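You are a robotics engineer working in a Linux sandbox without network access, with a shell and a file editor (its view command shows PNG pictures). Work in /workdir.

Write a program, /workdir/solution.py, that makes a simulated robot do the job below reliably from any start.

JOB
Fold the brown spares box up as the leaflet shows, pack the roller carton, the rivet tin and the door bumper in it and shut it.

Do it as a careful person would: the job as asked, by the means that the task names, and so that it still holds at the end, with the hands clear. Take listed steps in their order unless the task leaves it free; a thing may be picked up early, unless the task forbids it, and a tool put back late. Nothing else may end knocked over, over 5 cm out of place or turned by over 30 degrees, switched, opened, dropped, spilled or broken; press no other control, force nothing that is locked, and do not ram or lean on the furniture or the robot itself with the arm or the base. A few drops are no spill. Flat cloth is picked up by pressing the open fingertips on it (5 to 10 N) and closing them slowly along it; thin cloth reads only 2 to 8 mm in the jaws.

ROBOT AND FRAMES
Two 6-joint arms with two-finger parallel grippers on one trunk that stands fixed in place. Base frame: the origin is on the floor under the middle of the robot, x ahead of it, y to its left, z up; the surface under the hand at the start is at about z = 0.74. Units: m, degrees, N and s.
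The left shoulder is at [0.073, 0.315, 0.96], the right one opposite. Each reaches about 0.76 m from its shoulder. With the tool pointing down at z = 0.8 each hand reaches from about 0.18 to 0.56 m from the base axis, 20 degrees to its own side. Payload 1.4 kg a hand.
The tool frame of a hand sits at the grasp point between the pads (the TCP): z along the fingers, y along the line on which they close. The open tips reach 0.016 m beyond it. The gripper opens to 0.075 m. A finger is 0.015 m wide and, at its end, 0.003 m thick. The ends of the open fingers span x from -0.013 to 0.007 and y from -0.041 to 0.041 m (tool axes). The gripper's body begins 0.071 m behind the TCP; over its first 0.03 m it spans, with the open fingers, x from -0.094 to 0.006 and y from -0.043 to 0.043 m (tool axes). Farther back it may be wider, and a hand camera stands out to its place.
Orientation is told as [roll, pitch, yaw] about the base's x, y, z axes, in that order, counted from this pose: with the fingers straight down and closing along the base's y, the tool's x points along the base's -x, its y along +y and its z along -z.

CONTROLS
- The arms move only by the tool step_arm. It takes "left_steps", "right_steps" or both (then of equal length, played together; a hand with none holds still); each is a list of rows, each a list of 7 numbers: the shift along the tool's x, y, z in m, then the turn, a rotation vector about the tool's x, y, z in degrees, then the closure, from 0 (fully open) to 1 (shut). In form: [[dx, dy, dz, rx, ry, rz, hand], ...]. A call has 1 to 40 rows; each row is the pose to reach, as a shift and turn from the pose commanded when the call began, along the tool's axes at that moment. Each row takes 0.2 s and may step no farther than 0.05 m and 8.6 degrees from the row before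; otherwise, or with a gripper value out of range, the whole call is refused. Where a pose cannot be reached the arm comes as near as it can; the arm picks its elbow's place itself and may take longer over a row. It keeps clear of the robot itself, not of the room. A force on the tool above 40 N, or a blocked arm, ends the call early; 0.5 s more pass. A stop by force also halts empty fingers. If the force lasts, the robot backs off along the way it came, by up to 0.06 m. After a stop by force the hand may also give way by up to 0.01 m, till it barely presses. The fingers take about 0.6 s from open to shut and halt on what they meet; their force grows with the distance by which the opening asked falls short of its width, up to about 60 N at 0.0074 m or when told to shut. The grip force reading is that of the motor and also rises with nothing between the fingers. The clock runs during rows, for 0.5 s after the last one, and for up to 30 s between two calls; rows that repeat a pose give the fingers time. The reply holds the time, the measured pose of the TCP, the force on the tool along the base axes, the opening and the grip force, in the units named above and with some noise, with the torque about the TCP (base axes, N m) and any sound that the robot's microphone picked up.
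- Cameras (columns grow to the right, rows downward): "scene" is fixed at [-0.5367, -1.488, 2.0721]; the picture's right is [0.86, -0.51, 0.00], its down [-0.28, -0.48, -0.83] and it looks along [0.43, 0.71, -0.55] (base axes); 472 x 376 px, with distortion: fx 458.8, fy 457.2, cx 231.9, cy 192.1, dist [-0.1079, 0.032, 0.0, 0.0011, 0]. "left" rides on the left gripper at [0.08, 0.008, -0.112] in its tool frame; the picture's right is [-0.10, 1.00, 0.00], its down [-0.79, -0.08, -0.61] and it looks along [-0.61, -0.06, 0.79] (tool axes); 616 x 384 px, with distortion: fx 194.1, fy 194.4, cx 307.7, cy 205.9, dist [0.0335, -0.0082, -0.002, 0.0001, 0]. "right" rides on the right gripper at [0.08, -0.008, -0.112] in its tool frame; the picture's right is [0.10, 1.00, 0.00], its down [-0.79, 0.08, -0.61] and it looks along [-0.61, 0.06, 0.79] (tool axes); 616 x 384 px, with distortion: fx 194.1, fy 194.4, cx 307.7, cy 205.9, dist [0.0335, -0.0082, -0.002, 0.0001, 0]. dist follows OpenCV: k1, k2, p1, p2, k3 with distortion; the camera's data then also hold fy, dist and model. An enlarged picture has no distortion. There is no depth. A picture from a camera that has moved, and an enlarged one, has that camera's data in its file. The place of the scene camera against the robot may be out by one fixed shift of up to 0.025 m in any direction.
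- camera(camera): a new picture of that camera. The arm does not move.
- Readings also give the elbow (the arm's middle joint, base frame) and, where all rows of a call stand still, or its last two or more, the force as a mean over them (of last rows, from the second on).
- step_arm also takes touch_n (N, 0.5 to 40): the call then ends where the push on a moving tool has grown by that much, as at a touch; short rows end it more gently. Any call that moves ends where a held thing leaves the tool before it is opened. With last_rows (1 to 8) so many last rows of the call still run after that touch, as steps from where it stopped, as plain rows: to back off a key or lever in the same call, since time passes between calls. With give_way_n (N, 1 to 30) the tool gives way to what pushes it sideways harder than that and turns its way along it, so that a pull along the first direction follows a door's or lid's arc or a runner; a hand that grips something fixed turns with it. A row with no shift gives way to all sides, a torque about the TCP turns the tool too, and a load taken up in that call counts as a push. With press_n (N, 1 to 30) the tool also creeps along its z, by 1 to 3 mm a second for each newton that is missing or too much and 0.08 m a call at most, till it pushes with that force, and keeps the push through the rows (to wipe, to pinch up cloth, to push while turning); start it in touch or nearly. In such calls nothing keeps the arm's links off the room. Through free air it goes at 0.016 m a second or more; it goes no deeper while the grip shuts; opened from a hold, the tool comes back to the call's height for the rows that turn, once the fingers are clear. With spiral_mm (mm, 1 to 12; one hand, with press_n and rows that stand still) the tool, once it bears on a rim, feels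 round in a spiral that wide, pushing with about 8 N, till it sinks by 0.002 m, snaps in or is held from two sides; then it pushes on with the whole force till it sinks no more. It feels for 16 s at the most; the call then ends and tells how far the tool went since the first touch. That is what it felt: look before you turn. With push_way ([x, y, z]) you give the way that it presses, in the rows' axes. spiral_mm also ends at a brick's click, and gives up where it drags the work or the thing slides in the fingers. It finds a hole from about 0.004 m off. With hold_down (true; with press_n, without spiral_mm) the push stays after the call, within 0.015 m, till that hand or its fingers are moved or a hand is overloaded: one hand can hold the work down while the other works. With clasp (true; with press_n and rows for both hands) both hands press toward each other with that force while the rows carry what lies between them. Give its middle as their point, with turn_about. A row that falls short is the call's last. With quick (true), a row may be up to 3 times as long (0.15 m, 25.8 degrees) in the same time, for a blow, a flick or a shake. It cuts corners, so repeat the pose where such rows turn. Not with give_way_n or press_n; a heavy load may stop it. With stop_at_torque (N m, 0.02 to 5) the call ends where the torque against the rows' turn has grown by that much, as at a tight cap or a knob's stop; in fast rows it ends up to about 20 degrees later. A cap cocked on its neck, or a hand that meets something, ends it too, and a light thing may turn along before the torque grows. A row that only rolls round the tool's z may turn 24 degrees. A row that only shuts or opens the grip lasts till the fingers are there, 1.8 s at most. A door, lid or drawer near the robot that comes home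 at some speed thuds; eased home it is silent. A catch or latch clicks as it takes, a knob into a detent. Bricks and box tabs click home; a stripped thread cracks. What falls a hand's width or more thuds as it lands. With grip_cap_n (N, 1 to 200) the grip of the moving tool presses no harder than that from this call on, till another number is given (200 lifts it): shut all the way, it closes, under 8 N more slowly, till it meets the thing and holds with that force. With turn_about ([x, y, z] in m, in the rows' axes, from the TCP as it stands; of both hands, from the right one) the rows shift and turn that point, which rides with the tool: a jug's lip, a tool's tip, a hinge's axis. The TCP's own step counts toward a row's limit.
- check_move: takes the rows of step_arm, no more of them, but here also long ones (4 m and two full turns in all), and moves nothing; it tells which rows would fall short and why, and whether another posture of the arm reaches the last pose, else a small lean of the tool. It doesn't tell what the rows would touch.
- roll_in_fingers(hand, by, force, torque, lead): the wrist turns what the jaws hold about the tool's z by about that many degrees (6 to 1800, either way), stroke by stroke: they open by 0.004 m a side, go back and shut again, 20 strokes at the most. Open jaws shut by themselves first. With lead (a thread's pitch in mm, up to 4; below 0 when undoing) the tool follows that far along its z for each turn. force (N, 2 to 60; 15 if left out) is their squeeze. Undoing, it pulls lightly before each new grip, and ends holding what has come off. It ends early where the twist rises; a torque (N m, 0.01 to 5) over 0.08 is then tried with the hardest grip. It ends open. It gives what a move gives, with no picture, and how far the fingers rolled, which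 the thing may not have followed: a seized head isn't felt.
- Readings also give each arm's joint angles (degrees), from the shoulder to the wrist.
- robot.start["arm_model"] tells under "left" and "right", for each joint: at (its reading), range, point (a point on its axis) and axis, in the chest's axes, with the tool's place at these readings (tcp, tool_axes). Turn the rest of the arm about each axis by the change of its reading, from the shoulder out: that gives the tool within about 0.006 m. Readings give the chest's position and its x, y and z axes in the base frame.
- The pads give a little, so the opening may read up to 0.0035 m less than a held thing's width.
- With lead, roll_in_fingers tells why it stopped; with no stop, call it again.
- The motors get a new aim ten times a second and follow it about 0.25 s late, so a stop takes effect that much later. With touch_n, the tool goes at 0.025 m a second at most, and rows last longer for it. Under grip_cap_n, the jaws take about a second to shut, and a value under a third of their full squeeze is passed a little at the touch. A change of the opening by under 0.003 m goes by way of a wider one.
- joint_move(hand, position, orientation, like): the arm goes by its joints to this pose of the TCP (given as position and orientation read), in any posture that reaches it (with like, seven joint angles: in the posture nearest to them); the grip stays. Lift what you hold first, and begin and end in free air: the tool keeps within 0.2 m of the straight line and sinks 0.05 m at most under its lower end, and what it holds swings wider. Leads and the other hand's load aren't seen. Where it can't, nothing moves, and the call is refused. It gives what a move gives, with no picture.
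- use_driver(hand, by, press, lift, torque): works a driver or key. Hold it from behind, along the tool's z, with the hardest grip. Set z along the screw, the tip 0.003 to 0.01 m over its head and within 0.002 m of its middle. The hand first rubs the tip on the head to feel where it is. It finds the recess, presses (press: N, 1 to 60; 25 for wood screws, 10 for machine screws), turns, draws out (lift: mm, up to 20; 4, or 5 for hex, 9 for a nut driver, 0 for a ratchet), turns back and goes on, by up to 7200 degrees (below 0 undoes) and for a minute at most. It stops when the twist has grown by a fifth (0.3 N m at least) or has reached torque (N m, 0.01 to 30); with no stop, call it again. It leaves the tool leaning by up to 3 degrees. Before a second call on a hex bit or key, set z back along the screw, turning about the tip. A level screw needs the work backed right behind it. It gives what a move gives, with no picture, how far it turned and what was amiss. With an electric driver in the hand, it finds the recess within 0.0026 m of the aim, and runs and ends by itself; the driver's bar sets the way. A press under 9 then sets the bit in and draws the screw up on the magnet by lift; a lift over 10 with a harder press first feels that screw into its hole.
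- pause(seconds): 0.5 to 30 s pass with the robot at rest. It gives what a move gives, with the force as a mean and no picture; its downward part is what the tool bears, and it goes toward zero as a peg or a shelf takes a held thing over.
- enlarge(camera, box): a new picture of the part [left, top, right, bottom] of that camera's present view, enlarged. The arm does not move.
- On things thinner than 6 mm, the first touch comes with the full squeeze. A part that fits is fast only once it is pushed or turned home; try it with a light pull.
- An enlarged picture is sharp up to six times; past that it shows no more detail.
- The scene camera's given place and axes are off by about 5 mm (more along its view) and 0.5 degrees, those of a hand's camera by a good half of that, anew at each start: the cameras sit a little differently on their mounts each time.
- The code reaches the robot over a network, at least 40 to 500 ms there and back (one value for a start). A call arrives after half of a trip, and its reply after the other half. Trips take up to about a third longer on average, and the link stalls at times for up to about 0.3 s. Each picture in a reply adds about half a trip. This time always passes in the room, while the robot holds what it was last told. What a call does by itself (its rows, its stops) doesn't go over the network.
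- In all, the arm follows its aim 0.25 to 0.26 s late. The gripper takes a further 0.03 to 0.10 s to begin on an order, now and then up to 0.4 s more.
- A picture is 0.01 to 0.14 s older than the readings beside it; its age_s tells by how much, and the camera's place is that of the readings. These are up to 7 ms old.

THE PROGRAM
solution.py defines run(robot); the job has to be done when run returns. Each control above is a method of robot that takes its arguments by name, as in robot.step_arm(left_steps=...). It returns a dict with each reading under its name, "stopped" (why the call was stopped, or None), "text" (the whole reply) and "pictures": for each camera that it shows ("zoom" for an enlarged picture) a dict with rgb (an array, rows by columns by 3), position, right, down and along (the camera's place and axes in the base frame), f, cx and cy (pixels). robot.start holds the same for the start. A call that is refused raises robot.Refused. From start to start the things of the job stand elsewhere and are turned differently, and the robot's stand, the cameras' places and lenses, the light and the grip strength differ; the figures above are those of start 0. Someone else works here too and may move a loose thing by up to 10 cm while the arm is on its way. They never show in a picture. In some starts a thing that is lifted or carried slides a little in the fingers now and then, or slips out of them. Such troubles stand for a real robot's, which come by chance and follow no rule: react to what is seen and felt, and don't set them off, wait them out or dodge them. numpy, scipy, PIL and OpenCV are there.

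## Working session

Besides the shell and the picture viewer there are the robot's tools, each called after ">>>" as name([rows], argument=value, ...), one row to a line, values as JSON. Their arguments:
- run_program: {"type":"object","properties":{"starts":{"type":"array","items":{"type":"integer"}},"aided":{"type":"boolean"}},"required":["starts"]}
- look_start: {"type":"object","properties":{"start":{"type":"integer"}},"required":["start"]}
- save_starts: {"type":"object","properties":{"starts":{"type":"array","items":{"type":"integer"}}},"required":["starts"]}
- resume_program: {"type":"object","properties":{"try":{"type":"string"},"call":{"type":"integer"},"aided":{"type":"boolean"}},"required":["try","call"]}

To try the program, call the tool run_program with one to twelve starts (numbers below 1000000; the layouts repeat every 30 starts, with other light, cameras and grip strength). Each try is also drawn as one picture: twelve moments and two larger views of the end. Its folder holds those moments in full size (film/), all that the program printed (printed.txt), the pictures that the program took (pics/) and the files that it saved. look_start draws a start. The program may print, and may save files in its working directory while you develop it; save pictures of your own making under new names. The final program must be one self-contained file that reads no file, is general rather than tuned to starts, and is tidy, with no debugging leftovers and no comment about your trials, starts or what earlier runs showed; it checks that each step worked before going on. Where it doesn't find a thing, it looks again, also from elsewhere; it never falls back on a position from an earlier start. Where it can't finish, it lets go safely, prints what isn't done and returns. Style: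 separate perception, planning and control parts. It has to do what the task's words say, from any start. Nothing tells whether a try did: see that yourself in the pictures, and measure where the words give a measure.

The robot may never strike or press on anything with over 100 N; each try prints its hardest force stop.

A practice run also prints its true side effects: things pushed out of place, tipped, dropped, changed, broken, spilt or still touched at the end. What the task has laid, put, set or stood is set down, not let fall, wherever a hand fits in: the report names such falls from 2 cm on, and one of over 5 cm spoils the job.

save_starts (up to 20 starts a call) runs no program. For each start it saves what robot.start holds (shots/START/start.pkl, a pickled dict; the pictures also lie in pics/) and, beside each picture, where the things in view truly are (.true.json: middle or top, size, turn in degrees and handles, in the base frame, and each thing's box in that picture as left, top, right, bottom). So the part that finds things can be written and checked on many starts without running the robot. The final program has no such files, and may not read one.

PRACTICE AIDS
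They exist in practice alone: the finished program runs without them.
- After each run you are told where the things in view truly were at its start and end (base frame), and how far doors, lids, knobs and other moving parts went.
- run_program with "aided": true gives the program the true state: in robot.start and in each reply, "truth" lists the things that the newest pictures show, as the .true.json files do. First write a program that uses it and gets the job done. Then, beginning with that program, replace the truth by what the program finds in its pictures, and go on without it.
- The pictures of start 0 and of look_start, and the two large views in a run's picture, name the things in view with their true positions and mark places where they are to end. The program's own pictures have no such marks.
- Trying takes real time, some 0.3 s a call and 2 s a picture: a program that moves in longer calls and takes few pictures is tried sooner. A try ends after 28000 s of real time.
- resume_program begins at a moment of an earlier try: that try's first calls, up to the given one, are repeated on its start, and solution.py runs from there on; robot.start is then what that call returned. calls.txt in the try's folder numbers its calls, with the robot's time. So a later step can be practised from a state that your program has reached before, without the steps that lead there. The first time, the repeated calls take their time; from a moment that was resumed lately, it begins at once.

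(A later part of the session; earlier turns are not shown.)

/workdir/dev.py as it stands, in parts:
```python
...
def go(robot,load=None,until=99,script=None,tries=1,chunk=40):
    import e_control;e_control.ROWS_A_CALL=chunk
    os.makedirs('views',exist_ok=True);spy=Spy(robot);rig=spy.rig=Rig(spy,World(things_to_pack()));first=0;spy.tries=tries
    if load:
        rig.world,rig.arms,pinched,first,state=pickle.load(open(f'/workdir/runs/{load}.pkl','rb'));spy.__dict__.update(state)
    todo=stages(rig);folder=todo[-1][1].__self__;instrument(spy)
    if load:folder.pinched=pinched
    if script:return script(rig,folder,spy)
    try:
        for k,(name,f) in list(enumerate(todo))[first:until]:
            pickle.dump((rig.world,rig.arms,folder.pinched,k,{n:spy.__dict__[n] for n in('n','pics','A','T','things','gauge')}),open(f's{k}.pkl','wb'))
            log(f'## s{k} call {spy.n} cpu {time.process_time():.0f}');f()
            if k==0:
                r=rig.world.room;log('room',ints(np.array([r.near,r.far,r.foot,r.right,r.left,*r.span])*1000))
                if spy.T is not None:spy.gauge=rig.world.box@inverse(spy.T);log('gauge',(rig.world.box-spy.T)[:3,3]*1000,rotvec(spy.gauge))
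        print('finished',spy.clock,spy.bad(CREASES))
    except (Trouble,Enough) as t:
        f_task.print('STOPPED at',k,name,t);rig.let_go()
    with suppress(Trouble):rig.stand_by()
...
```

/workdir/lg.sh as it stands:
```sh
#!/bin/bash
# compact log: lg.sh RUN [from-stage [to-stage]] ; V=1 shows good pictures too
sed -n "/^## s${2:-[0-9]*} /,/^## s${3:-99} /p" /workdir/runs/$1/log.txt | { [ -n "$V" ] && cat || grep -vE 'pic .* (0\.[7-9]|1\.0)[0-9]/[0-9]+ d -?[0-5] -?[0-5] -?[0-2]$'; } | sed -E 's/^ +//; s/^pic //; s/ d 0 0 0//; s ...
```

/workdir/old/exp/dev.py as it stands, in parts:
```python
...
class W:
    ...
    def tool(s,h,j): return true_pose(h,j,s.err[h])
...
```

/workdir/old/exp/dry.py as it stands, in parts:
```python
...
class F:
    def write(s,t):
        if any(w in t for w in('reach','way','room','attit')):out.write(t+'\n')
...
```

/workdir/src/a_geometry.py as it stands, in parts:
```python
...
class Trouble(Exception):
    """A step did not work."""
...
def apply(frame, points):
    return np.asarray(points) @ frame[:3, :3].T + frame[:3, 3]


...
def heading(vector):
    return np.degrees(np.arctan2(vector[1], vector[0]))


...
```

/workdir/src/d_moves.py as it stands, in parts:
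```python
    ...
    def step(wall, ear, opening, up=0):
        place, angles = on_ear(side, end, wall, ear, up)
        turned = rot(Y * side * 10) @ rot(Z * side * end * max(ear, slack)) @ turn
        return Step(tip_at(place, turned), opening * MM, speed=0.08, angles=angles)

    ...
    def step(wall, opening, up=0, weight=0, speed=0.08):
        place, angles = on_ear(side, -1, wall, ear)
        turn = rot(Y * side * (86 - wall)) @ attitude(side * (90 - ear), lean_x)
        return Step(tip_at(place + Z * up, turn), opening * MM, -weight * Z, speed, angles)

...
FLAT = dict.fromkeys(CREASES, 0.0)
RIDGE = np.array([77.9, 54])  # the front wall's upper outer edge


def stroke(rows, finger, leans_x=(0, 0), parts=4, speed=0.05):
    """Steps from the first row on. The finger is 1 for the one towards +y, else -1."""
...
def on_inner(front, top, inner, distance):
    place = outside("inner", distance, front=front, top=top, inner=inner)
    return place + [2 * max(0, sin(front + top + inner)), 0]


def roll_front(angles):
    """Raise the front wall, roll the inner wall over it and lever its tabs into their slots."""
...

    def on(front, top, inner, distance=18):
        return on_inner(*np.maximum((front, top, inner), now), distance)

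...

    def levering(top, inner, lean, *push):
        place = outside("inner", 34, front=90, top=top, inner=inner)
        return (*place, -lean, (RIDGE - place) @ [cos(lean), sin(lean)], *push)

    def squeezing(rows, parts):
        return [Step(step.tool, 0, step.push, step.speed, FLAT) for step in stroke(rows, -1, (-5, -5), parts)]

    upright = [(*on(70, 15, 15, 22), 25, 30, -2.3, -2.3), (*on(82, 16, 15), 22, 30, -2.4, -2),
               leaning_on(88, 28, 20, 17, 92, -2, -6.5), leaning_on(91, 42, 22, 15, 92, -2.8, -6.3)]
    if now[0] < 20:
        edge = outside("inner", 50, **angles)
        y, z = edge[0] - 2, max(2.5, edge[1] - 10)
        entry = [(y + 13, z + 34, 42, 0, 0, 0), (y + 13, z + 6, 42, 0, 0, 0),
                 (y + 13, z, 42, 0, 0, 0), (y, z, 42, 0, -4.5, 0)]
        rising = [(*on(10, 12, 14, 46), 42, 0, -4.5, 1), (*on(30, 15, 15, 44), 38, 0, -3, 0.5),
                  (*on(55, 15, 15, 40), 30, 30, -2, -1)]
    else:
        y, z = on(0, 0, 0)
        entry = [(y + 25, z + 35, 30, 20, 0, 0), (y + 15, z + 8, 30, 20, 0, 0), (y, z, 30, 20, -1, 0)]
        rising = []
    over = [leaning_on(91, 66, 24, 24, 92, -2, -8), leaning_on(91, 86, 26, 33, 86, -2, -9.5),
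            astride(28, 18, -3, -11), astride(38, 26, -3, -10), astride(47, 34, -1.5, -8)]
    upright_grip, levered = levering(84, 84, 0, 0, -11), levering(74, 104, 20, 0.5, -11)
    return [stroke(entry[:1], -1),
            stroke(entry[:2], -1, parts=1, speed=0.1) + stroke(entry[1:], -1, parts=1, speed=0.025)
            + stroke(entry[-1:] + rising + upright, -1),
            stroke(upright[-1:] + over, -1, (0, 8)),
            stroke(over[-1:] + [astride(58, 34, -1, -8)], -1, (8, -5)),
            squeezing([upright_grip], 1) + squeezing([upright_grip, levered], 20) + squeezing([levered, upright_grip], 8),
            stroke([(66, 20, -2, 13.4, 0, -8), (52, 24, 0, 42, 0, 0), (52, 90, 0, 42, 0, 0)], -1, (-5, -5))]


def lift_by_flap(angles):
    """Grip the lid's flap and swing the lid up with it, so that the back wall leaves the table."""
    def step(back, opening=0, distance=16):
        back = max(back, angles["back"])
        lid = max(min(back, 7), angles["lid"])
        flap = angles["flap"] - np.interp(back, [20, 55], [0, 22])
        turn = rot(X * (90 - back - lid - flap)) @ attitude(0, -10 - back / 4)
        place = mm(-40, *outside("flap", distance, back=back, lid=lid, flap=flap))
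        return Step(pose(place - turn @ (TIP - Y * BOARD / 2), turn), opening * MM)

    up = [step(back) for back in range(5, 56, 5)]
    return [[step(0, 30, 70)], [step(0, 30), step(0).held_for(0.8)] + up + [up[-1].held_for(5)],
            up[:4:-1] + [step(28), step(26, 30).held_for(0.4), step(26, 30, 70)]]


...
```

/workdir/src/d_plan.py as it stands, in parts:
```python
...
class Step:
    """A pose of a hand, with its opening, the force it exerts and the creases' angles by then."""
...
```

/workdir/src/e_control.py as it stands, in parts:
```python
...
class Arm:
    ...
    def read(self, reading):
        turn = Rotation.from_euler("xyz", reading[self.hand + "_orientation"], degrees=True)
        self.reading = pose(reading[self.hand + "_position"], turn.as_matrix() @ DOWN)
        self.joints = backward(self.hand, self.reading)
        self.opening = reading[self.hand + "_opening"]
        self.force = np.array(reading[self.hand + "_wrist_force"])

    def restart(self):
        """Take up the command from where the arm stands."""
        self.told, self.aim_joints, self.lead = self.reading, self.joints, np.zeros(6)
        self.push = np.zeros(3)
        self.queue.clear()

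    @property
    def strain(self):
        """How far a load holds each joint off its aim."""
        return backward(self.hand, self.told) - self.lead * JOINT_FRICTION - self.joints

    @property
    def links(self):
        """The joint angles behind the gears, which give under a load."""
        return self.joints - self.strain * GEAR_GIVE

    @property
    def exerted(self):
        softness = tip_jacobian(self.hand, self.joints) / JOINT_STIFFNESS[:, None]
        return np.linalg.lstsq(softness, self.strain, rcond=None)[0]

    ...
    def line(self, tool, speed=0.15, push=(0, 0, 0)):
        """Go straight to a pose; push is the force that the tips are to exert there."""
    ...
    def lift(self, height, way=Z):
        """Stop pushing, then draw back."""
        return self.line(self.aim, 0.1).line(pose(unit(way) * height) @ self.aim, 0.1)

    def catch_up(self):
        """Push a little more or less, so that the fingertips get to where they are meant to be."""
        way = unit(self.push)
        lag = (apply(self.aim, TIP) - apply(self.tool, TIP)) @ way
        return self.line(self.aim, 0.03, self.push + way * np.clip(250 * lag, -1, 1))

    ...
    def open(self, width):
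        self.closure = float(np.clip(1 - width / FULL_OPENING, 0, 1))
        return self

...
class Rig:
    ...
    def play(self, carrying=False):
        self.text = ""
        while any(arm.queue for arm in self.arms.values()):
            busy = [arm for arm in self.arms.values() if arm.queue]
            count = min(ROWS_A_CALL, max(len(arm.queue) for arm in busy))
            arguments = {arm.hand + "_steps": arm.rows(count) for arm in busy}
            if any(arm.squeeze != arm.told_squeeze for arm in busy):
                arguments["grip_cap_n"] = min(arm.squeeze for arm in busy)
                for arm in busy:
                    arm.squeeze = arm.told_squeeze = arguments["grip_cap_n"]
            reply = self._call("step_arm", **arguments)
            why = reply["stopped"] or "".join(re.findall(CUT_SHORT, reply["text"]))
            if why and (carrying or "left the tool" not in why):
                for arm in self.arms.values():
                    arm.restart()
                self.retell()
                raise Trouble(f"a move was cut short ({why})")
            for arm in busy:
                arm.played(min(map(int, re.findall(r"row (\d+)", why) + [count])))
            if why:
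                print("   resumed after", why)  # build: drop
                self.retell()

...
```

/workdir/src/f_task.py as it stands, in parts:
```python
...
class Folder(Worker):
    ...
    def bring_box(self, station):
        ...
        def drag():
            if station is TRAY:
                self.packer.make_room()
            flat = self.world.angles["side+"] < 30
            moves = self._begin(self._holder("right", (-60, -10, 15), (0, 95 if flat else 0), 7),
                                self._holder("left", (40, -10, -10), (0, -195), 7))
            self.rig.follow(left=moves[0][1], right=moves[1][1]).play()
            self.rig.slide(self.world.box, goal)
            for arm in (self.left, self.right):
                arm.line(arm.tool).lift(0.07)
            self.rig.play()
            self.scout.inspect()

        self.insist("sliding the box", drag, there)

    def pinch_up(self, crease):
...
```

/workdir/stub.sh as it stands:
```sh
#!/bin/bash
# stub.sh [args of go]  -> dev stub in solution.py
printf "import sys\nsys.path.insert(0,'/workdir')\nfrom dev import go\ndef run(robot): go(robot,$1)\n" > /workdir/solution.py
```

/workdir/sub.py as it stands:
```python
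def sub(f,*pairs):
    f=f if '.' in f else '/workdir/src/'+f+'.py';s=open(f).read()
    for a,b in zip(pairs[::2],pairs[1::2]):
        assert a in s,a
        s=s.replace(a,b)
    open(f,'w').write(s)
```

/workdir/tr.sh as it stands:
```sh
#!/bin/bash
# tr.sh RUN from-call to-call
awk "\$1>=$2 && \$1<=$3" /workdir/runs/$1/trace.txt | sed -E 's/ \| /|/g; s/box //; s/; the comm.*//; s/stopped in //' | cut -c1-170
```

```bash
cd /workdir && ./tr.sh 065_start9 178 212 | sed -E 's/ 0 0 0 / /; s/\|r -9 -3[0-9] . op 0 ln -22//'
```

```text
178 r -10 -33 4 op 0 ln -22|372 -20 -2 err 2 2 0.1|0 2 9 79 78 86 0 79 78 88 0 
179 r -10 -32 3 op 0 ln -22|372 -20 -2 err 2 2 0.1|0 2 9 79 78 86 0 79 78 88 0 
180 l -2 182 4 op 0 ln 43|372 -20 -2 err 2 2 0.1|0 2 10 79 78 86 0 79 78 88 0 
181 l -3 153 63 op 0 ln 40|372 -20 -2 err 2 2 0.1|24 12 24 79 78 86 0 79 78 88 0 
182 l 0 116 75 op 30 ln 26|372 -20 -2 err 2 2 0.2|63 10 22 77 81 86 0 77 81 88 0 
183 l 0 90 60 op 30 ln 17|372 -20 -2 err 3 2 0.2|91 5 14 76 91 86 0 76 91 88 0 
184 l -1 90 56 op 37 ln 13|372 -20 -2 err 2 2 0.2|95 4 12 75 112 86 0 75 111 88 0 
185 r 20 9 77 op 30 ln -14|368 -88 -3 err 3 69 0.9|58 3 12 74 78 86 0 74 78 88 0 
186 r 61 -5 37 op 0 ln 0|368 -89 -3 err 3 71 0.9|57 3 12 74 78 86 0 74 78 88 0 
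187 r 31 -22 6 op 0 ln 3|368 -90 -3 err 3 72 1.0|57 3 12 74 78 86 0 74 78 88 0 
188 r 7 -3 34 op 30 ln 0|367 -91 -3 err 3 72 1.0|56 3 12 74 78 86 0 74 78 88 0 
189 r -54 -5 37 op 0 ln -0|368 -91 -3 err 3 73 1.0|56 3 12 74 78 86 0 74 78 88 0 
190 r -51 -16 4 op 0 ln 3|367 -92 -3 err 3 74 1.1|56 3 12 74 78 86 0 74 78 88 0 
191 l -11 168 11 op 42 ln 28|r -50 -3 3 op 0 ln 3|366 -103 -3 err 3 85 1.5|48 3 12 74 78 86 0 74 78 88 0 
192 l -9 160 6 op 31 ln 18|r -50 -3 3 op 0 ln 3|366 -103 -3 err 3 85 1.5|48 3 12 74 78 86 0 74 78 88 0 
193 l -8 164 4 op 31 ln 4|r -54 11 3 op 0 ln 3|369 -120 -6 err -6 102 4.2|52 3 12 74 78 86 0 74 78 88 0 
194 r -48 25 86 op 30 ln 0|369 -121 -6 err -6 103 4.4|52 3 12 74 78 86 0 74 78 88 0 
195 r -33 -70 112 op 0 ln -15|369 -122 -6 err -6 103 4.4|52 3 12 74 78 86 0 74 78 88 0 
196 l -5 182 3 op 24 ln -5|359 -133 -5 err 6 116 2.7|52 3 12 74 78 86 0 74 78 88 0 
197 l -9 189 0 op 0 ln -6|359 -135 -5 err 6 117 2.8|49 3 12 74 77 86 0 74 78 88 0 
198 l -8 201 1 op 0 ln -13|355 -147 -5 err 8 129 3.2|47 3 12 74 77 86 0 74 78 88 0 
199 l -7 217 1 op 0 ln -15|354 -160 -6 err 6 143 4.0|43 2 12 74 77 86 0 74 78 88 0 
200 l -7 216 1 op 0 ln -2|354 -160 -6 err 6 143 4.0|43 2 12 74 77 86 0 74 78 88 0 
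201 l -9 216 1 op 0 ln -7|354 -160 -6 err 6 143 4.0|43 2 12 74 77 86 0 74 78 88 0 
202 l -9 217 1 op 0 ln -15|354 -160 -6 err 6 143 4.0|43 2 12 74 77 86 0 74 78 88 0 
203 l -7 218 1 op 0 ln -13|354 -160 -6 err 6 143 4.0|43 2 12 74 77 86 0 74 78 88 0 
204 l -7 217 1 op 0 ln -2|354 -160 -6 err 6 143 4.0|43 2 12 74 77 86 0 74 78 88 0 
205 l -9 218 1 op 0 ln -8|354 -160 -6 err 6 143 4.0|43 2 12 74 77 86 0 74 78 88 0 
206 l -9 218 1 op 0 ln -15|354 -160 -6 err 6 143 4.0|43 2 12 74 77 86 0 74 78 88 0 
207 l -6 219 1 op 0 ln -13|354 -160 -6 err 6 143 4.0|43 2 12 74 77 86 0 74 78 88 0 
208 l -6 219 1 op 0 ln -2|354 -160 -6 err 6 143 4.0|43 2 12 74 77 86 0 74 78 88 0 
209 l -8 219 1 op 0 ln -8|354 -160 -6 err 6 143 4.0|43 2 12 74 77 86 0 74 78 88 0 
210 l -9 220 1 op 0 ln -15|354 -160 -6 err 6 143 4.0|43 2 12 74 77 86 0 74 78 88 0 
211 l -6 220 1 op 0 ln -14|354 -160 -6 err 6 143 4.0|43 2 12 74 77 86 0 74 78 88 0 
212 l -6 220 0 op 0 ln -2|354 -160 -6 err 6 143 4.0|43 2 12 74 77 86 0 74 78 88 0 
```

```bash
cd /workdir
python - <<'E'
from sub import sub
s=open('src/d_moves.py').read()
a=s.index('    def on(front, top, inner, distance=18)'); b=s.index('    def levering')
s=s[:a]+'''    def on(front, top, inner, distance):
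        return on_inner(*np.maximum((front, top, inner), now), distance)

    def leaning_on(top, distance, lean, heel, *push):
        place = on(91, top, 26, distance)
        return (*place, lean, (heel - place[0]) / cos(lean), *push)

    def astride(top, inner, distance, height, *push):
        place = on(90, top, inner, distance)
        span = np.array([77.5 - place[0], place[1] - height])
        return (*place, heading(span), np.hypot(*span), *push)

'''+s[b:]
a=s.index('    upright = [(*on(70'); b=s.index('    if now[0] < 20')
s=s[:a]+'''    upright = [(*on(70, 15, 15, 31), 25, 36, -2, -2), (*on(82, 16, 15, 31), 22, 36, -2, -1),
               leaning_on(28, 32, 15, 90, -2.9, -4.1), leaning_on(42, 32, 15, 90, -2.3, -4.7)]
'''+s[b:]
a=s.index('    over = [leaning_on(91'); b=s.index('    upright_grip, levered')
s=s[:a]+'''    over = [astride(42, 26, 32, 44, -3, -5), astride(42, 24, 17, 44, -4.5, -7),
            leaning_on(66, 17, 40, 81, -2.5, -8), leaning_on(86, 17, 38, 81, -2.5, -9.5),
            astride(96, 28, 17, 25, -3, -11), astride(96, 38, 26, 25, -3, -10), astride(96, 47, 34, 25, -1.5, -8)]
'''+s[b:]
s=s.replace("(*on(55, 15, 15, 40), 30, 30, -2, -1)","(*on(55, 15, 15, 43), 30, 36, -2, 0)").replace("y, z = on(0, 0, 0)","y, z = on(0, 0, 0, 31)").replace("astride(58, 34, -1, -8)","astride(96, 58, 34, 25, -1, -8)")
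open('src/d_moves.py','w').write(s)
sub('e_control','''    @property
    def aim(self):''','''    @property
    def lag(self):
        """From the fingertips to where they are meant to be."""
        return apply(self.aim, TIP) - apply(self.tool, TIP)

    @property
    def aim(self):''','''        lag = (apply(self.aim, TIP) - apply(self.tool, TIP)) @ way
        return self.line(self.aim, 0.03, self.push + way * np.clip(250 * lag, -1, 1))''','''        return self.line(self.aim, 0.03, self.push + way * np.clip(250 * self.lag @ way, -1, 1))''')
sub('f_task','''            rig.play()
            right.lift(0.07, [0, -0.2, 1])
''','''            rig.play()
            if np.linalg.norm(left.lag) > 12 * MM:
                raise Trouble("the finger slipped on the wall")
            right.lift(0.07, [0, -0.2, 1])
''')
E
python -c "
from dev import *
r=roll_front({'front':0,'top':2,'inner':9})
for s in r[2][3::4]+r[3][-1:]+r[4][::10]: print(apply(s.tool,TIP)*1000, np.degrees(np.arcsin(-s.tool[1,2])).round(), round(s.opening*1000), s.push)
"
```

```text
[-0.2 60.4 58.3] 40.0 45 [ 0. -3. -5.]
[-0.4 67.5 55.8] 50.0 31 [ 0.  -4.5 -7. ]
[-0.7 66.4 45. ] 40.0 38 [ 0.  -2.5 -8. ]
[-0.9 66.5 37.7] 38.0 37 [ 0.  -2.5 -9.5]
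[-1.  65.9 34.9] 41.0 30 [  0.  -3. -11.]
[-0.7 63.5 30.6] 22.0 30 [  0.  -3. -10.]
[-0.1 62.6 25.9] 4.0 30 [ 0.  -1.5 -8. ]
[-0.1 65.3 24.1] -4.0 24 [ 0. -1. -8.]
[ 0.  69.4 21.7] -0.0 0 [  0.   0. -11.]
[-0.1 73.3 23.5] -10.0 0 [  0.    0.2 -11. ]
[-0.3 76.9 25.6] -20.0 0 [  0.    0.5 -11. ]
```

>>> resume_program(try="064_start9", call=172, aided=true)

```text
start 9: the program ran to its end; ended at 489 s after 41 calls; force stops 0; side effects: none; picture: runs/066_start9/film.png
truly, at the start (base frame, m): brown spares box middle [0.462, 0.027, 0.741], turned 170.0 degrees; roller carton middle [0.416, 0.302, 0.751], turned 56.0 degrees; brown spares box inside top [0.462, 0.025, 0.743], turned 170.0 degrees; rivet tin middle [0.606, 0.315, 0.75], turned -170.0 degrees; door bumper middle [0.403, -0.436, 0.75], turned -160.0 degrees; brown spares box right back ear middle [0.328, -0.054, 0.741], turned to 0.0 degrees (shut 90.0, open 0.0); brown spares box right front ear middle [0.364, 0.148, 0.741], turned to -0.0 degrees (shut 90.0, open 0.0); brown spares box right lid wing middle [0.32, -0.156, 0.741], turned to 0.0 degrees (shut 90.0, open 0.0); brown spares box back wall middle [0.444, -0.075, 0.741], turned to -0.0 degrees (shut 90.0, open 0.0); brown spares box lid middle [0.427, -0.172, 0.741], turned to 0.0 degrees (shut 90.0, open 0.0); brown spares box right side middle [0.346, 0.047, 0.741], turned to 0.0 degrees (shut 90.0, open 0.0); brown spares box inner wall middle [0.491, 0.187, 0.741], turned to -0.0 degrees (shut 90.0, open 0.0); brown spares box wall top middle [0.485, 0.158, 0.741], turned to -0.0 degrees (shut 90.0, open 0.0); brown spares box front wall middle [0.48, 0.128, 0.741], turned to -0.0 degrees (shut 90.0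, open 0.0); brown spares box lid flap middle [0.41, -0.263, 0.741], turned to 0.0 degrees (shut 90.0, open 0.0); brown spares box left lid wing middle [0.532, -0.194, 0.741], turned to 0.0 degrees (shut 90.0, open 0.0)
truly, at the end (base frame, m): brown spares box middle [0.365, -0.019, 0.742], turned 178.0 degrees; roller carton middle [0.416, 0.302, 0.751], turned 56.0 degrees; brown spares box inside top [0.365, -0.02, 0.743], turned 178.0 degrees; rivet tin middle [0.606, 0.315, 0.75], turned -170.0 degrees; door bumper middle [0.516, 0.285, 0.75], turned -90.0 degrees; brown spares box lid flap middle [0.356, -0.313, 0.742], turned to 0.1 degrees (shut 90.0, open 0.0); brown spares box lid middle [0.359, -0.22, 0.741], turned to 0.0 degrees (shut 90.0, open 0.0); brown spares box right lid wing middle [0.252, -0.22, 0.742], turned to 0.1 degrees (shut 90.0, open 0.0); brown spares box left lid wing middle [0.466, -0.226, 0.742], turned to 0.2 degrees (shut 90.0, open 0.0); brown spares box right back ear middle [0.3, -0.091, 0.769], turned to 87.8 degrees (shut 90.0, open 0.0); brown spares box back wall middle [0.362, -0.122, 0.742], turned to -0.0 degrees (shut 90.0, open 0.0); brown spares box left back ear middle [0.426, -0.096, 0.769], turned to 85.5 degrees (shut 90.0, open 0.0); brown spares box wall top middle [0.368, 0.055, 0.795], turned to 80.7 degrees (shut 90.0, open 0.0); brown spares box right front ear middle [0.305, 0.057, 0.769], turned to 89.6 degrees (shut 90.0, open 0.0); brown spares box front wall middle [0.368, 0.058, 0.768], turned to 89.5 degrees (shut 90.0, open 0.0); brown spares box inner wall middle [0.367, 0.051, 0.769], turned to 98.4 degrees (shut 90.0, open 0.0)
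truly, parts that move: brown spares box right back ear turns from 90 (shut) to 0 (open) degrees: 0 at the start, 0 to 89.9 on the way, 87.8 at the end; brown spares box right front ear turns from 90 (shut) to 0 (open) degrees: -0 at the start, -0 to 109.3 on the way, 89.6 at the end; brown spares box right lid wing turns from 90 (shut) to 0 (open) degrees: 0 at the start, 0 to 0.1 on the way, 0.1 at the end; brown spares box back wall turns from 90 (shut) to 0 (open) degrees: -0 at the start, -0.7 to 3.7 on the way, -0 at the end; brown spares box lid turns from 90 (shut) to 0 (open) degrees: 0 at the start, -0.1 to 0.5 on the way, 0 at the end; brown spares box right side turns from 90 (shut) to 0 (open) degrees: 0 at the start, 0 to 91.7 on the way, 88.8 at the end; brown spares box inner wall turns from 90 (shut) to 0 (open) degrees: -0 at the start, -0 to 107 on the way, 98.4 at the end; brown spares box wall top turns from 90 (shut) to 0 (open) degrees: -0 at the start, -0 to 95.6 on the way, 80.7 at the end
   resumed after stopped in row 5 (left hand): the held thing left the tool; the commanded pose is now the measured one
finished 473.6 front=88/90 top=80/81 inner=96/98 back=-0/-0 lid=0/0 flap=0/0 side+=88/89 front ear+=89/90 back ear+=84/86 wing+=0/0 side-=88/89 front ear-=88/90 back ear-=89/88 wing-=0/0
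```

```bash
cd /workdir && ./tr.sh 066_start9 184 215 | sed -E 's/ 0 0 0 / /; s/\|r -[0-9]+ -[0-9]+ [0-9]+ op [0-9] ln -?[0-9]+//'; ./lg.sh 066_start9
```

```text
184 l 0 65 64 op 50 ln 16|372 -20 -2 err 2 2 0.2|95 34 29 75 109 86 0 75 109 88 0 
185 r 18 -57 77 op 30 ln -13|372 -21 -2 err 2 3 0.2|95 34 29 75 109 86 0 75 109 88 0 
186 r 57 -77 36 op 2 ln 0|372 -20 -1 err 2 2 -1.0|95 35 29 76 109 85 0 75 109 88 0 
187 r 49 -74 26 op 2 ln -0|372 -21 -1 err 2 3 -1.2|91 41 29 90 93 86 0 75 105 88 0 
188 r 5 -73 35 op 30 ln 1|372 -21 -1 err 2 3 -1.2|90 41 28 90 90 86 0 75 105 88 0 
189 r -57 -73 37 op 2 ln 1|372 -21 -1 err 3 3 -0.7|90 42 28 90 90 86 0 76 105 88 0 
190 r -48 -72 27 op 2 ln 0|371 -21 -2 err 3 3 -0.3|90 42 28 90 90 86 0 91 90 89 0 
191 l 1 65 56 op 31 ln 50|372 -22 -2 err 2 4 0.4|90 41 22 87 90 86 0 92 90 89 0 
192 l 1 64 41 op 37 ln 40|372 -23 -2 err 2 4 0.6|90 74 33 88 90 86 0 92 90 89 0 
193 l 0 66 43 op 34 ln 44|372 -24 -3 err 2 6 0.8|90 77 40 89 90 86 0 92 90 90 0 row 5 (left hand): the held thing left the tool
194 372 -24 -2 err 2 5 0.5|89 77 43 89 90 86 0 92 90 90 0 
195 372 -24 -2 err 2 5 0.5|90 88 53 89 90 86 0 92 90 90 0 
196 l 1 63 13 op 30 ln 5|372 -24 -2 err 2 5 0.5|90 95 58 90 90 86 0 92 90 90 0 
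197 r -47 -71 85 op 30 ln -0|372 -23 -2 err 2 5 0.6|89 95 58 90 90 86 0 90 90 88 0 
198 r -38 -166 112 op 0 ln -15|372 -23 -2 err 2 5 0.5|89 96 58 90 90 86 0 90 90 88 0 
199 l 3 64 11 op 26 ln -2|367 -24 -1 err 7 5 -1.1|89 94 66 90 90 86 0 90 90 88 0 
200 l 1 67 11 op 20 ln -2|367 -23 -1 err 7 5 -0.8|90 78 89 89 91 86 0 89 91 88 0 
201 l 1 75 11 op 15 ln -11|368 -27 -1 err 6 9 -0.6|90 73 107 88 90 86 0 88 90 88 0 
202 l 3 75 11 op 15 ln -11|369 -30 -1 err 5 12 -0.7|90 76 105 89 90 86 0 89 90 88 0 
203 l 4 73 9 op 9 ln -0|366 -23 -2 err 9 6 0.3|90 76 105 89 90 86 0 89 90 88 0 
204 l 1 73 10 op 9 ln -5|367 -24 -2 err 7 6 0.6|90 79 102 89 90 86 0 89 90 88 0 
205 l 1 73 19 op 10 ln -8|372 -35 -2 err 2 17 -0.1|90 80 101 4 0 0 89 90 86 0 89 90 88 0 
206 l 2 74 14 op 10 ln -7|372 -36 -1 err 2 18 -0.8|90 81 100 2 0 0 89 90 86 0 89 90 88 0 
207 l 4 73 9 op 9 ln -0|366 -23 -2 err 8 6 0.1|90 81 100 89 90 86 0 89 90 88 0 
208 l 8 75 46 op 42 ln -0|365 -18 -2 err 9 1 0.0|90 81 98 89 90 86 0 89 90 88 0 
209 l 9 74 87 op 42 ln -0|365 -18 -2 err 9 1 0.0|90 81 98 89 90 86 0 89 90 88 0 
212 l -44 317 224 op 75 ln 1|365 -19 -2 err 2 0 0.0|90 81 98 89 90 86 0 89 90 88 0 
213 r -23 -283 220 op 75 ln 1|365 -18 -2 err 2 0 0.1|90 81 98 89 90 86 0 89 90 88 0 
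## s9 call 172;# locking front wall 172 t399;<< heard: click, click >>;box 365 -18 -2 err 2 0 0.1 front=88/90 top=80/81 inner=96/98;
```

```bash
cd /workdir && grep -E '^---|click|left_opening|left_grip' runs/066_start9/texts.txt | tr '\n' ' ' | sed 's/--- /\n/g; s/left_//g; s/step_arm//g' | awk '$1>=191 && $1<=208' | cut -c1-150
```

```text
191  None opening: 0.031 grip_force: 1.7 
192  None opening: 0.0367 grip_force: 2.0 
193  stopped in row 5 (left hand): the held thing left the tool; the commanded pose is now the measured one opening: 0.0335 grip_force: 2.3 
194 joint_move None opening: 0.0295 grip_force: 6.3 
195 joint_move None opening: 0.0288 grip_force: 4.0 
196  None opening: 0.0299 grip_force: 1.3 
197  None opening: 0.0299 grip_force: 1.3 
198  None opening: 0.0299 grip_force: 1.2 
199  None opening: 0.0256 grip_force: 13.9 
200  None opening: 0.0198 grip_force: 21.9 
201  None opening: 0.0148 grip_force: 16.6 
202  None opening: 0.0148 grip_force: 22.8 
203  None opening: 0.009 grip_force: 21.1 
204  None opening: 0.0094 grip_force: 31.4 
205  None opening: 0.0097 grip_force: 33.5 heard: click, click 
206  None opening: 0.0101 grip_force: 28.3 
207  None opening: 0.009 grip_force: 26.7 
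208  None opening: 0.0418 grip_force: 0.0 
```

```bash
cd /workdir
python - <<'E'
from sub import sub
s=open('src/d_moves.py').read()
a=s.index('    def astride(top, inner, distance, height'); b=s.index('    upright = [(*on(70')
s=s[:a]+'''    def astride(y, z, lean, heel, *push):
        return (y, z, lean, (heel - y) / cos(lean), *push)

    def squeezing(rows, parts):
        return [Step(step.tool, 0, step.push, step.speed, FLAT) for step in stroke(rows, -1, (-5, -5), parts)]

'''+s[b:]
a=s.index('    def leaning_on(top, distance'); b=s.index('    def astride(y, z')
s=s[:a]+s[b:]
s=s.replace("leaning_on(28, 32, 15, 90, -2.9, -4.1), leaning_on(42, 32, 15, 90, -2.3, -4.7)","astride(*on(91, 28, 26, 32), 15, 90, -2.9, -4.1), astride(*on(91, 42, 26, 32), 15, 90, -2.3, -4.7)")
a=s.index('    over = [astride(42'); b=s.index('def lift_by_flap')
s=s[:a]+'''    over = [astride(*on(91, 62, 26, 33), 20, 86, -1.5, -5), astride(*on(91, 62, 26, 19), 25, 78, -4, -7),
            astride(50, 45, 22, 80, -1.5, -9), astride(50, 38, 20, 80, -1.5, -12),
            astride(49, 26, 12, 79, -1.5, -10)]
    shut, levered = (67.5, 5, 0, 10.4, 0, -7), (67.5, 5, -12, 20.4, 0, -9)
    return [stroke(entry[:1], -1),
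            stroke(entry[:2], -1, parts=1, speed=0.1) + stroke(entry[1:], -1, parts=1, speed=0.025)
            + stroke(entry[-1:] + rising + upright, -1),
            stroke(upright[-1:] + over, -1, (0, 8)),
            stroke(over[-1:] + [astride(48, 14, 3, 79, 0, -6), astride(48, 5, 0, 79, 0, -4)], -1, (8, -5)),
            squeezing([shut], 1) + squeezing([shut, levered], 12) + squeezing([levered, shut], 5)
            + stroke([shut, (67.5, 5, 0, 11, 0, -3)], -1, (-5, -5), 1) * 8,
            stroke([(52, 8, 0, 42, 0, 0), (52, 90, 0, 42, 0, 0)], -1, (-5, -5))]


'''+s[b:]
s=s.replace('''stroke([(52, 8, 0, 42, 0, 0), (52, 90''','''stroke([(67, 5, 0, 12, 0, -3), (52, 8, 0, 42, 0, 0), (52, 90''').replace('''RIDGE = np.array([77.9, 54])  # the front wall's upper outer edge\n''','')
open('src/d_moves.py','w').write(s)
E
grep -n RIDGE src/*.py; ./stub.sh "load='064_start9/s9',until=10,chunk=6"; cat > tf.sh <<'E'
#!/bin/bash
./tr.sh $1 $2 $3 | sed -E 's/\|r -[0-9]+ -[0-9]+ [0-9]+ op [0-9] ln -?[0-9]+//; s/\|[0-9]+ -?[0-9]+ -?[0-9]+ err/|/' | awk -F'|' '{n=split($NF,a," "); r=""; for(i=15;i<=n&&i<17;i++)r=r" "a[i]; $NF=a[1]" "a[2]" "a[3]" b"a[4]" s"a[7]" "a[11] r; print}' OFS='|'
E
chmod +x tf.sh
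```

```text
(no output)
```

>>> resume_program(try="064_start9", call=172, aided=true)

```text
start 9: the program ran to its end; ended at 557 s after 71 calls; force stops 0; side effects: none; picture: runs/067_start9/film.png
truly, at the start (base frame, m): brown spares box middle [0.462, 0.027, 0.741], turned 170.0 degrees; roller carton middle [0.416, 0.302, 0.751], turned 56.0 degrees; brown spares box inside top [0.462, 0.025, 0.743], turned 170.0 degrees; rivet tin middle [0.606, 0.315, 0.75], turned -170.0 degrees; door bumper middle [0.403, -0.436, 0.75], turned -160.0 degrees; brown spares box right back ear middle [0.328, -0.054, 0.741], turned to 0.0 degrees (shut 90.0, open 0.0); brown spares box right front ear middle [0.364, 0.148, 0.741], turned to -0.0 degrees (shut 90.0, open 0.0); brown spares box right lid wing middle [0.32, -0.156, 0.741], turned to 0.0 degrees (shut 90.0, open 0.0); brown spares box back wall middle [0.444, -0.075, 0.741], turned to -0.0 degrees (shut 90.0, open 0.0); brown spares box lid middle [0.427, -0.172, 0.741], turned to 0.0 degrees (shut 90.0, open 0.0); brown spares box right side middle [0.346, 0.047, 0.741], turned to 0.0 degrees (shut 90.0, open 0.0); brown spares box inner wall middle [0.491, 0.187, 0.741], turned to -0.0 degrees (shut 90.0, open 0.0); brown spares box wall top middle [0.485, 0.158, 0.741], turned to -0.0 degrees (shut 90.0, open 0.0); brown spares box front wall middle [0.48, 0.128, 0.741], turned to -0.0 degrees (shut 90.0, open 0.0); brown spares box lid flap middle [0.41, -0.263, 0.741], turned to 0.0 degrees (shut 90.0, open 0.0); brown spares box left lid wing middle [0.532, -0.194, 0.741], turned to 0.0 degrees (shut 90.0, open 0.0)
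truly, at the end (base frame, m): brown spares box middle [0.371, -0.004, 0.741], turned 177.0 degrees; roller carton middle [0.416, 0.302, 0.751], turned 56.0 degrees; brown spares box inside top [0.371, -0.006, 0.743], turned 177.0 degrees; rivet tin middle [0.606, 0.315, 0.75], turned -170.0 degrees; door bumper middle [0.516, 0.285, 0.75], turned -90.0 degrees; brown spares box lid flap middle [0.358, -0.299, 0.742], turned to 1.3 degrees (shut 90.0, open 0.0); brown spares box lid middle [0.362, -0.205, 0.742], turned to -0.1 degrees (shut 90.0, open 0.0); brown spares box right lid wing middle [0.255, -0.204, 0.742], turned to 0.1 degrees (shut 90.0, open 0.0); brown spares box wall top middle [0.375, 0.103, 0.788], turned to 38.3 degrees (shut 90.0, open 0.0); brown spares box inner wall middle [0.374, 0.078, 0.799], turned to 69.6 degrees (shut 90.0, open 0.0); brown spares box left lid wing middle [0.469, -0.213, 0.742], turned to 0.2 degrees (shut 90.0, open 0.0); brown spares box right front ear middle [0.307, 0.076, 0.772], turned to 80.6 degrees (shut 90.0, open 0.0); brown spares box front wall middle [0.375, 0.088, 0.763], turned to 53.8 degrees (shut 90.0, open 0.0); brown spares box right back ear middle [0.301, -0.076, 0.772], turned to 86.7 degrees (shut 90.0, open 0.0); brown spares box back wall middle [0.366, -0.108, 0.742], turned to 0.1 degrees (shut 90.0, open 0.0); brown spares box left back ear middle [0.434, -0.083, 0.772], turned to 84.4 degrees (shut 90.0, open 0.0)
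truly, parts that move: brown spares box right back ear turns from 90 (shut) to 0 (open) degrees: 0 at the start, 0 to 89.4 on the way, 86.7 at the end; brown spares box right front ear turns from 90 (shut) to 0 (open) degrees: -0 at the start, -0 to 110.3 on the way, 80.6 at the end; brown spares box right lid wing turns from 90 (shut) to 0 (open) degrees: 0 at the start, 0 to 0.1 on the way, 0.1 at the end; brown spares box back wall turns from 90 (shut) to 0 (open) degrees: -0 at the start, -1.4 to 1.5 on the way, 0.1 at the end; brown spares box lid turns from 90 (shut) to 0 (open) degrees: 0 at the start, -0.3 to 0.5 on the way, -0.1 at the end; brown spares box right side turns from 90 (shut) to 0 (open) degrees: 0 at the start, 0 to 91.8 on the way, 80.5 at the end; brown spares box inner wall turns from 90 (shut) to 0 (open) degrees: -0 at the start, -0 to 117.7 on the way, 69.6 at the end; brown spares box wall top turns from 90 (shut) to 0 (open) degrees: -0 at the start, -0 to 70.8 on the way, 38.3 at the end
STOPPED at 9 lock the front wall locking the front wall
```

```bash
cd /workdir && ./tf.sh 067_start9 194 230; ./lg.sh 067_start9; grep -E '^---|click' runs/067_start9/texts.txt | grep -B1 click
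```

```text
194 r -55 -74 32 op 2 ln 0| 2 3 -0.1|90 41 29 b0 s89 83
195 r -51 -73 27 op 2 ln 0| 2 3 -0.1|90 41 29 b0 s89 91
196 l 2 58 50 op 42 ln 24| 2 3 -0.0|90 63 28 b0 s87 92
197 l 0 61 44 op 32 ln 24| 2 4 0.4|90 71 38 b0 s88 92
198 l 2 63 15 op 32 ln 17| 2 4 0.4|90 70 80 b0 s88 92
199 l 1 63 5 op 31 ln 12| 2 4 0.4|90 70 86 b0 s88 92
200 r -49 -72 60 op 30 ln -0| 1 2 0.4|88 70 86 b0 s88 88
201 r -43 -128 102 op 0 ln -7| 1 1 0.4|88 70 86 b0 s88 88
202 r -39 -170 112 op 0 ln -15| 1 1 0.4|88 70 86 b0 s88 88
203 l 2 61 3 op 31 ln 2| 1 -1 0.1|88 68 86 b0 s88 88
204 l 1 61 3 op 32 ln 1| 1 -1 -0.0|88 68 86 b0 s88 88
205 l 1 64 3 op 23 ln -1| 1 -1 -0.1|90 66 98 b0 s88 88
206 l 1 66 6 op 21 ln -5| 0 2 0.3|91 66 101 b1 s88 88
207 l 3 73 4 op 9 ln -1| 1 5 -0.1|90 68 112 b0 s88 88
208 l 3 72 4 op 12 ln 0| 2 -1 0.4|90 63 113 b0 s88 88
209 l 3 72 4 op 11 ln 0| 2 -2 0.4|90 63 115 b0 s88 88
210 l 1 72 4 op 9 ln -3| 2 -1 0.4|90 66 114 b0 s88 88
211 l 1 72 7 op 9 ln -5| -1 12 -0.0|90 66 114 b1 s88 88
212 l 3 73 4 op 9 ln 2| 0 10 -0.4|90 64 116 b-1 s88 88
213 l 3 73 4 op 10 ln 1| 3 2 0.1|90 62 118 b0 s88 88
214 l 2 68 4 op 19 ln 0| 4 -4 0.2|89 58 110 b0 s88 88
215 l 1 72 4 op 9 ln -3| 3 0 0.4|90 63 117 b0 s88 88
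216 l 1 72 8 op 9 ln -6| 0 12 0.2|90 63 117 b2 s88 88
217 l 3 73 4 op 9 ln 2| 2 9 -0.5|90 62 118 b-1 s88 88
218 l 2 71 3 op 13 ln 1| 3 0 0.6|90 60 115 b0 s88 88
219 l 3 73 4 op 10 ln 0| 3 0 0.4|90 61 118 b0 s88 88
220 l 1 72 4 op 9 ln -3| 3 0 0.4|90 63 116 b0 s88 88
221 l 1 72 7 op 9 ln -5| 0 11 0.2|90 63 116 b1 s88 88
222 l 3 73 4 op 9 ln 2| 1 8 -0.8|90 62 117 b-1 s88 88
223 l 3 73 4 op 11 ln 1| 2 3 0.0|90 62 116 b0 s88 88
224 l 2 73 4 op 11 ln 1| 2 3 0.1|90 62 116 b0 s88 88
225 l 2 59 16 op 42 ln 0| 6 -15 0.3|86 44 92 b0 s87 87
226 l 1 59 57 op 42 ln 0| 5 -15 0.5|86 44 92 b-1 s87 87
227 l 1 59 84 op 42 ln 0| 5 -14 0.4|86 44 92 b-1 s87 87
230 l 11 192 160 op 75 ln -1| 4 -14 0.7|54 38 70 b0 s87 87
## s9 call 172;# locking front wall 172 t399;228 l 0.04/112;229 r 0.14/145 d 0 1 0;fit False box 370 -4 -2 err 4 -14 0.4 front=0/86 top=5/44 inner=6/92 side+=77/87 front ear+=78/89 side-=77/87 front ear-=82/89;box 371 -4 -2 err 3 1 -0.0 front=52/54 top=68/38 inner=39/70;roller carton 419 300 ov 0.92 sh 0.92 err 3 -2 0;rivet tin 609 312 ov 0.89 sh 0.89 err 3 -3 0;door bumper 517 280 ov 0.88 sh 0.90 err 1 -5 -2;!! STOPPED at 9 lock front wall locking front wall;
```

```bash
cd /workdir
python - <<'E'
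from sub import sub
sub('d_moves','''            stroke(upright[-1:] + over, -1, (0, 8)),
            stroke(over[-1:] + [astride(48, 14, 3, 79, 0, -6), astride(48, 5, 0, 79, 0, -4)], -1, (8, -5)),
''','''            stroke(upright[-1:] + over, -1), stroke(over[-1:] + down, -1, (0, -5)),
''','''25, 78, -4, -7),
            astride(50, 45, 22, 80, -1.5, -9), astride(50, 38, 20, 80, -1.5, -12),
            astride(49, 26, 12, 79, -1.5, -10)]
''','''25, 78, -4, -7),
            astride(*on(91, 66, 26, 19), 25, 80, -2, -7)]
    down = [astride(50, 45, 22, 80, -1.5, -9), astride(50, 38, 20, 80, -1.5, -11),
            astride(49, 26, 12, 79, -1.5, -8), astride(48, 14, 3, 79, -1, -5), astride(48, 5, 0, 79, 0, -3)]
''')
E
```

```text
(no output)
```

>>> resume_program(try="064_start9", call=172, aided=true)

```text
start 9: the program ran to its end; ended at 537 s after 61 calls; force stops 0; side effects: none; picture: runs/068_start9/film.png
truly, at the start (base frame, m): brown spares box middle [0.462, 0.027, 0.741], turned 170.0 degrees; roller carton middle [0.416, 0.302, 0.751], turned 56.0 degrees; brown spares box inside top [0.462, 0.025, 0.743], turned 170.0 degrees; rivet tin middle [0.606, 0.315, 0.75], turned -170.0 degrees; door bumper middle [0.403, -0.436, 0.75], turned -160.0 degrees; brown spares box right back ear middle [0.328, -0.054, 0.741], turned to 0.0 degrees (shut 90.0, open 0.0); brown spares box right front ear middle [0.364, 0.148, 0.741], turned to -0.0 degrees (shut 90.0, open 0.0); brown spares box right lid wing middle [0.32, -0.156, 0.741], turned to 0.0 degrees (shut 90.0, open 0.0); brown spares box back wall middle [0.444, -0.075, 0.741], turned to -0.0 degrees (shut 90.0, open 0.0); brown spares box lid middle [0.427, -0.172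, 0.741], turned to 0.0 degrees (shut 90.0, open 0.0); brown spares box right side middle [0.346, 0.047, 0.741], turned to 0.0 degrees (shut 90.0, open 0.0); brown spares box inner wall middle [0.491, 0.187, 0.741], turned to -0.0 degrees (shut 90.0, open 0.0); brown spares box wall top middle [0.485, 0.158, 0.741], turned to -0.0 degrees (shut 90.0, open 0.0); brown spares box front wall middle [0.48, 0.128, 0.741], turned to -0.0 degrees (shut 90.0, open 0.0); brown spares box lid flap middle [0.41, -0.263, 0.741], turned to 0.0 degrees (shut 90.0, open 0.0); brown spares box left lid wing middle [0.532, -0.194, 0.741], turned to 0.0 degrees (shut 90.0, open 0.0)
truly, at the end (base frame, m): brown spares box middle [0.375, -0.023, 0.741], turned 178.0 degrees; roller carton middle [0.416, 0.302, 0.751], turned 56.0 degrees; brown spares box inside top [0.375, -0.025, 0.743], turned 178.0 degrees; rivet tin middle [0.606, 0.315, 0.75], turned -170.0 degrees; door bumper middle [0.516, 0.285, 0.75], turned -90.0 degrees; brown spares box lid flap middle [0.367, -0.318, 0.742], turned to 0.1 degrees (shut 90.0, open 0.0); brown spares box lid middle [0.369, -0.224, 0.741], turned to -0.0 degrees (shut 90.0, open 0.0); brown spares box right lid wing middle [0.262, -0.225, 0.742], turned to 0.1 degrees (shut 90.0, open 0.0); brown spares box left lid wing middle [0.476, -0.231, 0.742], turned to 0.2 degrees (shut 90.0, open 0.0); brown spares box right back ear middle [0.31, -0.096, 0.769], turned to 87.6 degrees (shut 90.0, open 0.0); brown spares box back wall middle [0.372, -0.127, 0.741], turned to 0.0 degrees (shut 90.0, open 0.0); brown spares box left back ear middle [0.435, -0.101, 0.769], turned to 85.3 degrees (shut 90.0, open 0.0); brown spares box wall top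 middle [0.377, 0.05, 0.795], turned to 80.3 degrees (shut 90.0, open 0.0); brown spares box right front ear middle [0.314, 0.052, 0.769], turned to 89.6 degrees (shut 90.0, open 0.0); brown spares box front wall middle [0.377, 0.053, 0.768], turned to 89.6 degrees (shut 90.0, open 0.0); brown spares box inner wall middle [0.376, 0.046, 0.77], turned to 98.8 degrees (shut 90.0, open 0.0)
truly, parts that move: brown spares box right back ear turns from 90 (shut) to 0 (open) degrees: 0 at the start, 0 to 89.6 on the way, 87.6 at the end; brown spares box right front ear turns from 90 (shut) to 0 (open) degrees: -0 at the start, -0 to 111 on the way, 89.6 at the end; brown spares box right lid wing turns from 90 (shut) to 0 (open) degrees: 0 at the start, 0 to 0.1 on the way, 0.1 at the end; brown spares box back wall turns from 90 (shut) to 0 (open) degrees: -0 at the start, -1.3 to 1.3 on the way, 0 at the end; brown spares box lid turns from 90 (shut) to 0 (open) degrees: 0 at the start, -0.2 to 0.5 on the way, -0 at the end; brown spares box right side turns from 90 (shut) to 0 (open) degrees: 0 at the start, 0 to 91.9 on the way, 88.8 at the end; brown spares box inner wall turns from 90 (shut) to 0 (open) degrees: -0 at the start, -0 to 108.5 on the way, 98.8 at the end; brown spares box wall top turns from 90 (shut) to 0 (open) degrees: -0 at the start, -0 to 97.2 on the way, 80.3 at the end
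finished 504.0 front=90/90 top=102/80 inner=86/99 back=-0/0 lid=0/-0 flap=0/0 side+=87/89 front ear+=82/90 back ear+=84/85 wing+=0/0 side-=88/89 front ear-=83/90 back ear-=89/88 wing-=0/0
```

```bash
cd /workdir && ./tf.sh 068_start9 195 218; ./lg.sh 068_start9; grep -E '^---|click' runs/068_start9/texts.txt | grep -B1 click
```

```text
195 r -48 -73 27 op 2 ln 0| 3 3 0.3|90 41 29 b0 s89 91
196 l 1 58 48 op 42 ln 24| 3 3 0.4|90 64 28 b0 s88 92
197 l 2 63 47 op 34 ln 26| 2 4 1.0|90 70 29 b0 s88 92
198 r -46 -71 60 op 30 ln -0| 2 4 1.0|90 70 29 b0 s88 88
199 r -40 -127 102 op 0 ln -7| 2 4 1.0|90 70 29 b0 s88 88
200 r -36 -167 111 op 0 ln -15| 2 4 1.0|89 70 29 b0 s88 88
201 l 0 63 32 op 34 ln 22| 2 4 1.0|89 97 34 b0 s90 90
202 l -2 61 14 op 31 ln 12| 3 1 0.7|89 97 53 b0 s90 90
203 l -2 62 8 op 31 ln 2| 3 1 0.8|89 97 58 b0 s90 90
204 l -1 62 4 op 31 ln 0| 2 -1 0.7|89 97 59 b0 s90 90
205 l -2 65 4 op 24 ln -1| 1 0 0.5|90 87 76 b0 s89 89
206 l -2 65 6 op 24 ln -5| 1 1 0.8|90 82 82 b1 s89 89
207 l 0 73 4 op 9 ln -1| 1 3 0.8|90 72 108 b0 s88 88
208 l 0 73 4 op 11 ln 0| 1 -1 0.6|90 78 101 b0 s89 89
209 l 0 73 4 op 11 ln 0| 1 -1 0.5|90 78 101 b0 s89 89
210 l -1 72 4 op 9 ln -3| 1 0 0.5|90 80 100 b0 s89 89
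211 l -2 72 7 op 9 ln -5| -2 11 0.4|90 80 100 b1 s89 89
212 l 1 73 4 op 9 ln 2| -1 9 -0.3|90 80 100 b-1 s89 89
213 l 0 73 4 op 11 ln 1| -1 4 -0.2|90 80 99 b0 s89 89
214 l 0 73 4 op 11 ln 1| -1 4 -0.2|90 80 99 b0 s89 89
215 l -3 76 19 op 42 ln 1| -1 5 -0.2|90 80 99 b0 s89 89
216 l -3 76 59 op 42 ln 1| -1 5 -0.2|90 80 99 b0 s89 89
217 l -2 77 87 op 42 ln 1| -1 5 -0.2|90 80 99 b0 s89 89
## s9 call 172;# locking front wall 172 t399;<< heard: click, click >>;box 375 -23 -2 err 2 1 0.2 front=90/90 top=98/80 inner=84/99;box 375 -23 -2 err 1 0 0.2 front=90/90 top=102/80 inner=86/99 front ear+=82/90 front ear-=83/90;roller carton 416 300 ov 0.92 sh 0.92 err 0 -2 0;rivet tin 604 316 ov 0.88 sh 0.88 err -2 1 0;door bumper 514 281 ov 0.90 sh 0.92 err -2 -4 2;
--- 210 step_arm None
heard: click, click
```

```bash
cd /workdir
./lg.sh 064_start24 | tail -c 900; grep -n -i "body" runs/064_start24/texts.txt | cut -c1-400 | head -3; grep -B22 -m1 -i "body" runs/064_start24/texts.txt | grep -E '^---|left_pos|left_ori|left_joint'; grep -A12 -m1 -i "body" runs/064_start24/texts.txt | grep -E '^---|left_pos|left_ori|left_joint'
```

```text
r bumper 394 1 ov 0.94 sh 0.95 err 2 0 -0;# moving door bumper aside 46 t103;door bumper 395 1 ov 0.92 sh 0.92 err 3 0 -0;door bumper 375 383 ov 0.94 sh 0.96 err 1 -1 -0
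s2 call 54;# lifting edge of inner 54 t130;# sliding box 54 t130;box 370 -18 2 err 0 1 0.1 
s3 call 69;# folding side+ 69 t165;# lifting edge of side+ 69 t165;86 r 0.64/97 d 1 0 0;box 369 -16 1 err 3 1 0.3 side+=80/81
s4 call 86;# folding side- 86 t213;# lifting edge of side- 86 t213;# sliding box 86 t213;box 385 -21 1 err 2 1 -0.0 ;!! folding side-: a move was cut short (left hand out of reach, approached as far as arm can: row 4 (row 4: arm would meet robot's body; short by 0.003 m and 1.0 degrees));box 384 -21 1 err 0 0 0.0 side-=10/10;roller carton 434 284 ov 0.85 sh 0.85 err 0 -5 -4;rivet tin 553 317 ov 0.89 sh 0.90 err -1 -6 0;door bumper 375 382 ov 0.91 sh 0.92 err 1 -2 2;!! STOPPED at 4 fold sides folding side-;
1320:left hand out of reach, approached as far as the arm can: row 4 (row 4: the arm would meet the robot's body; short by 0.003 m and 1.0 degrees)
--- 102 step_arm None
left_position: [0.222, -0.0038, 0.799]
left_orientation: [-12.2, -25.9, -78.7]
left_joint angles: [54.4, 21.7, 0.0, 124.7, 14.6, 68.4, -23.4]
--- 103 joint_move None
```

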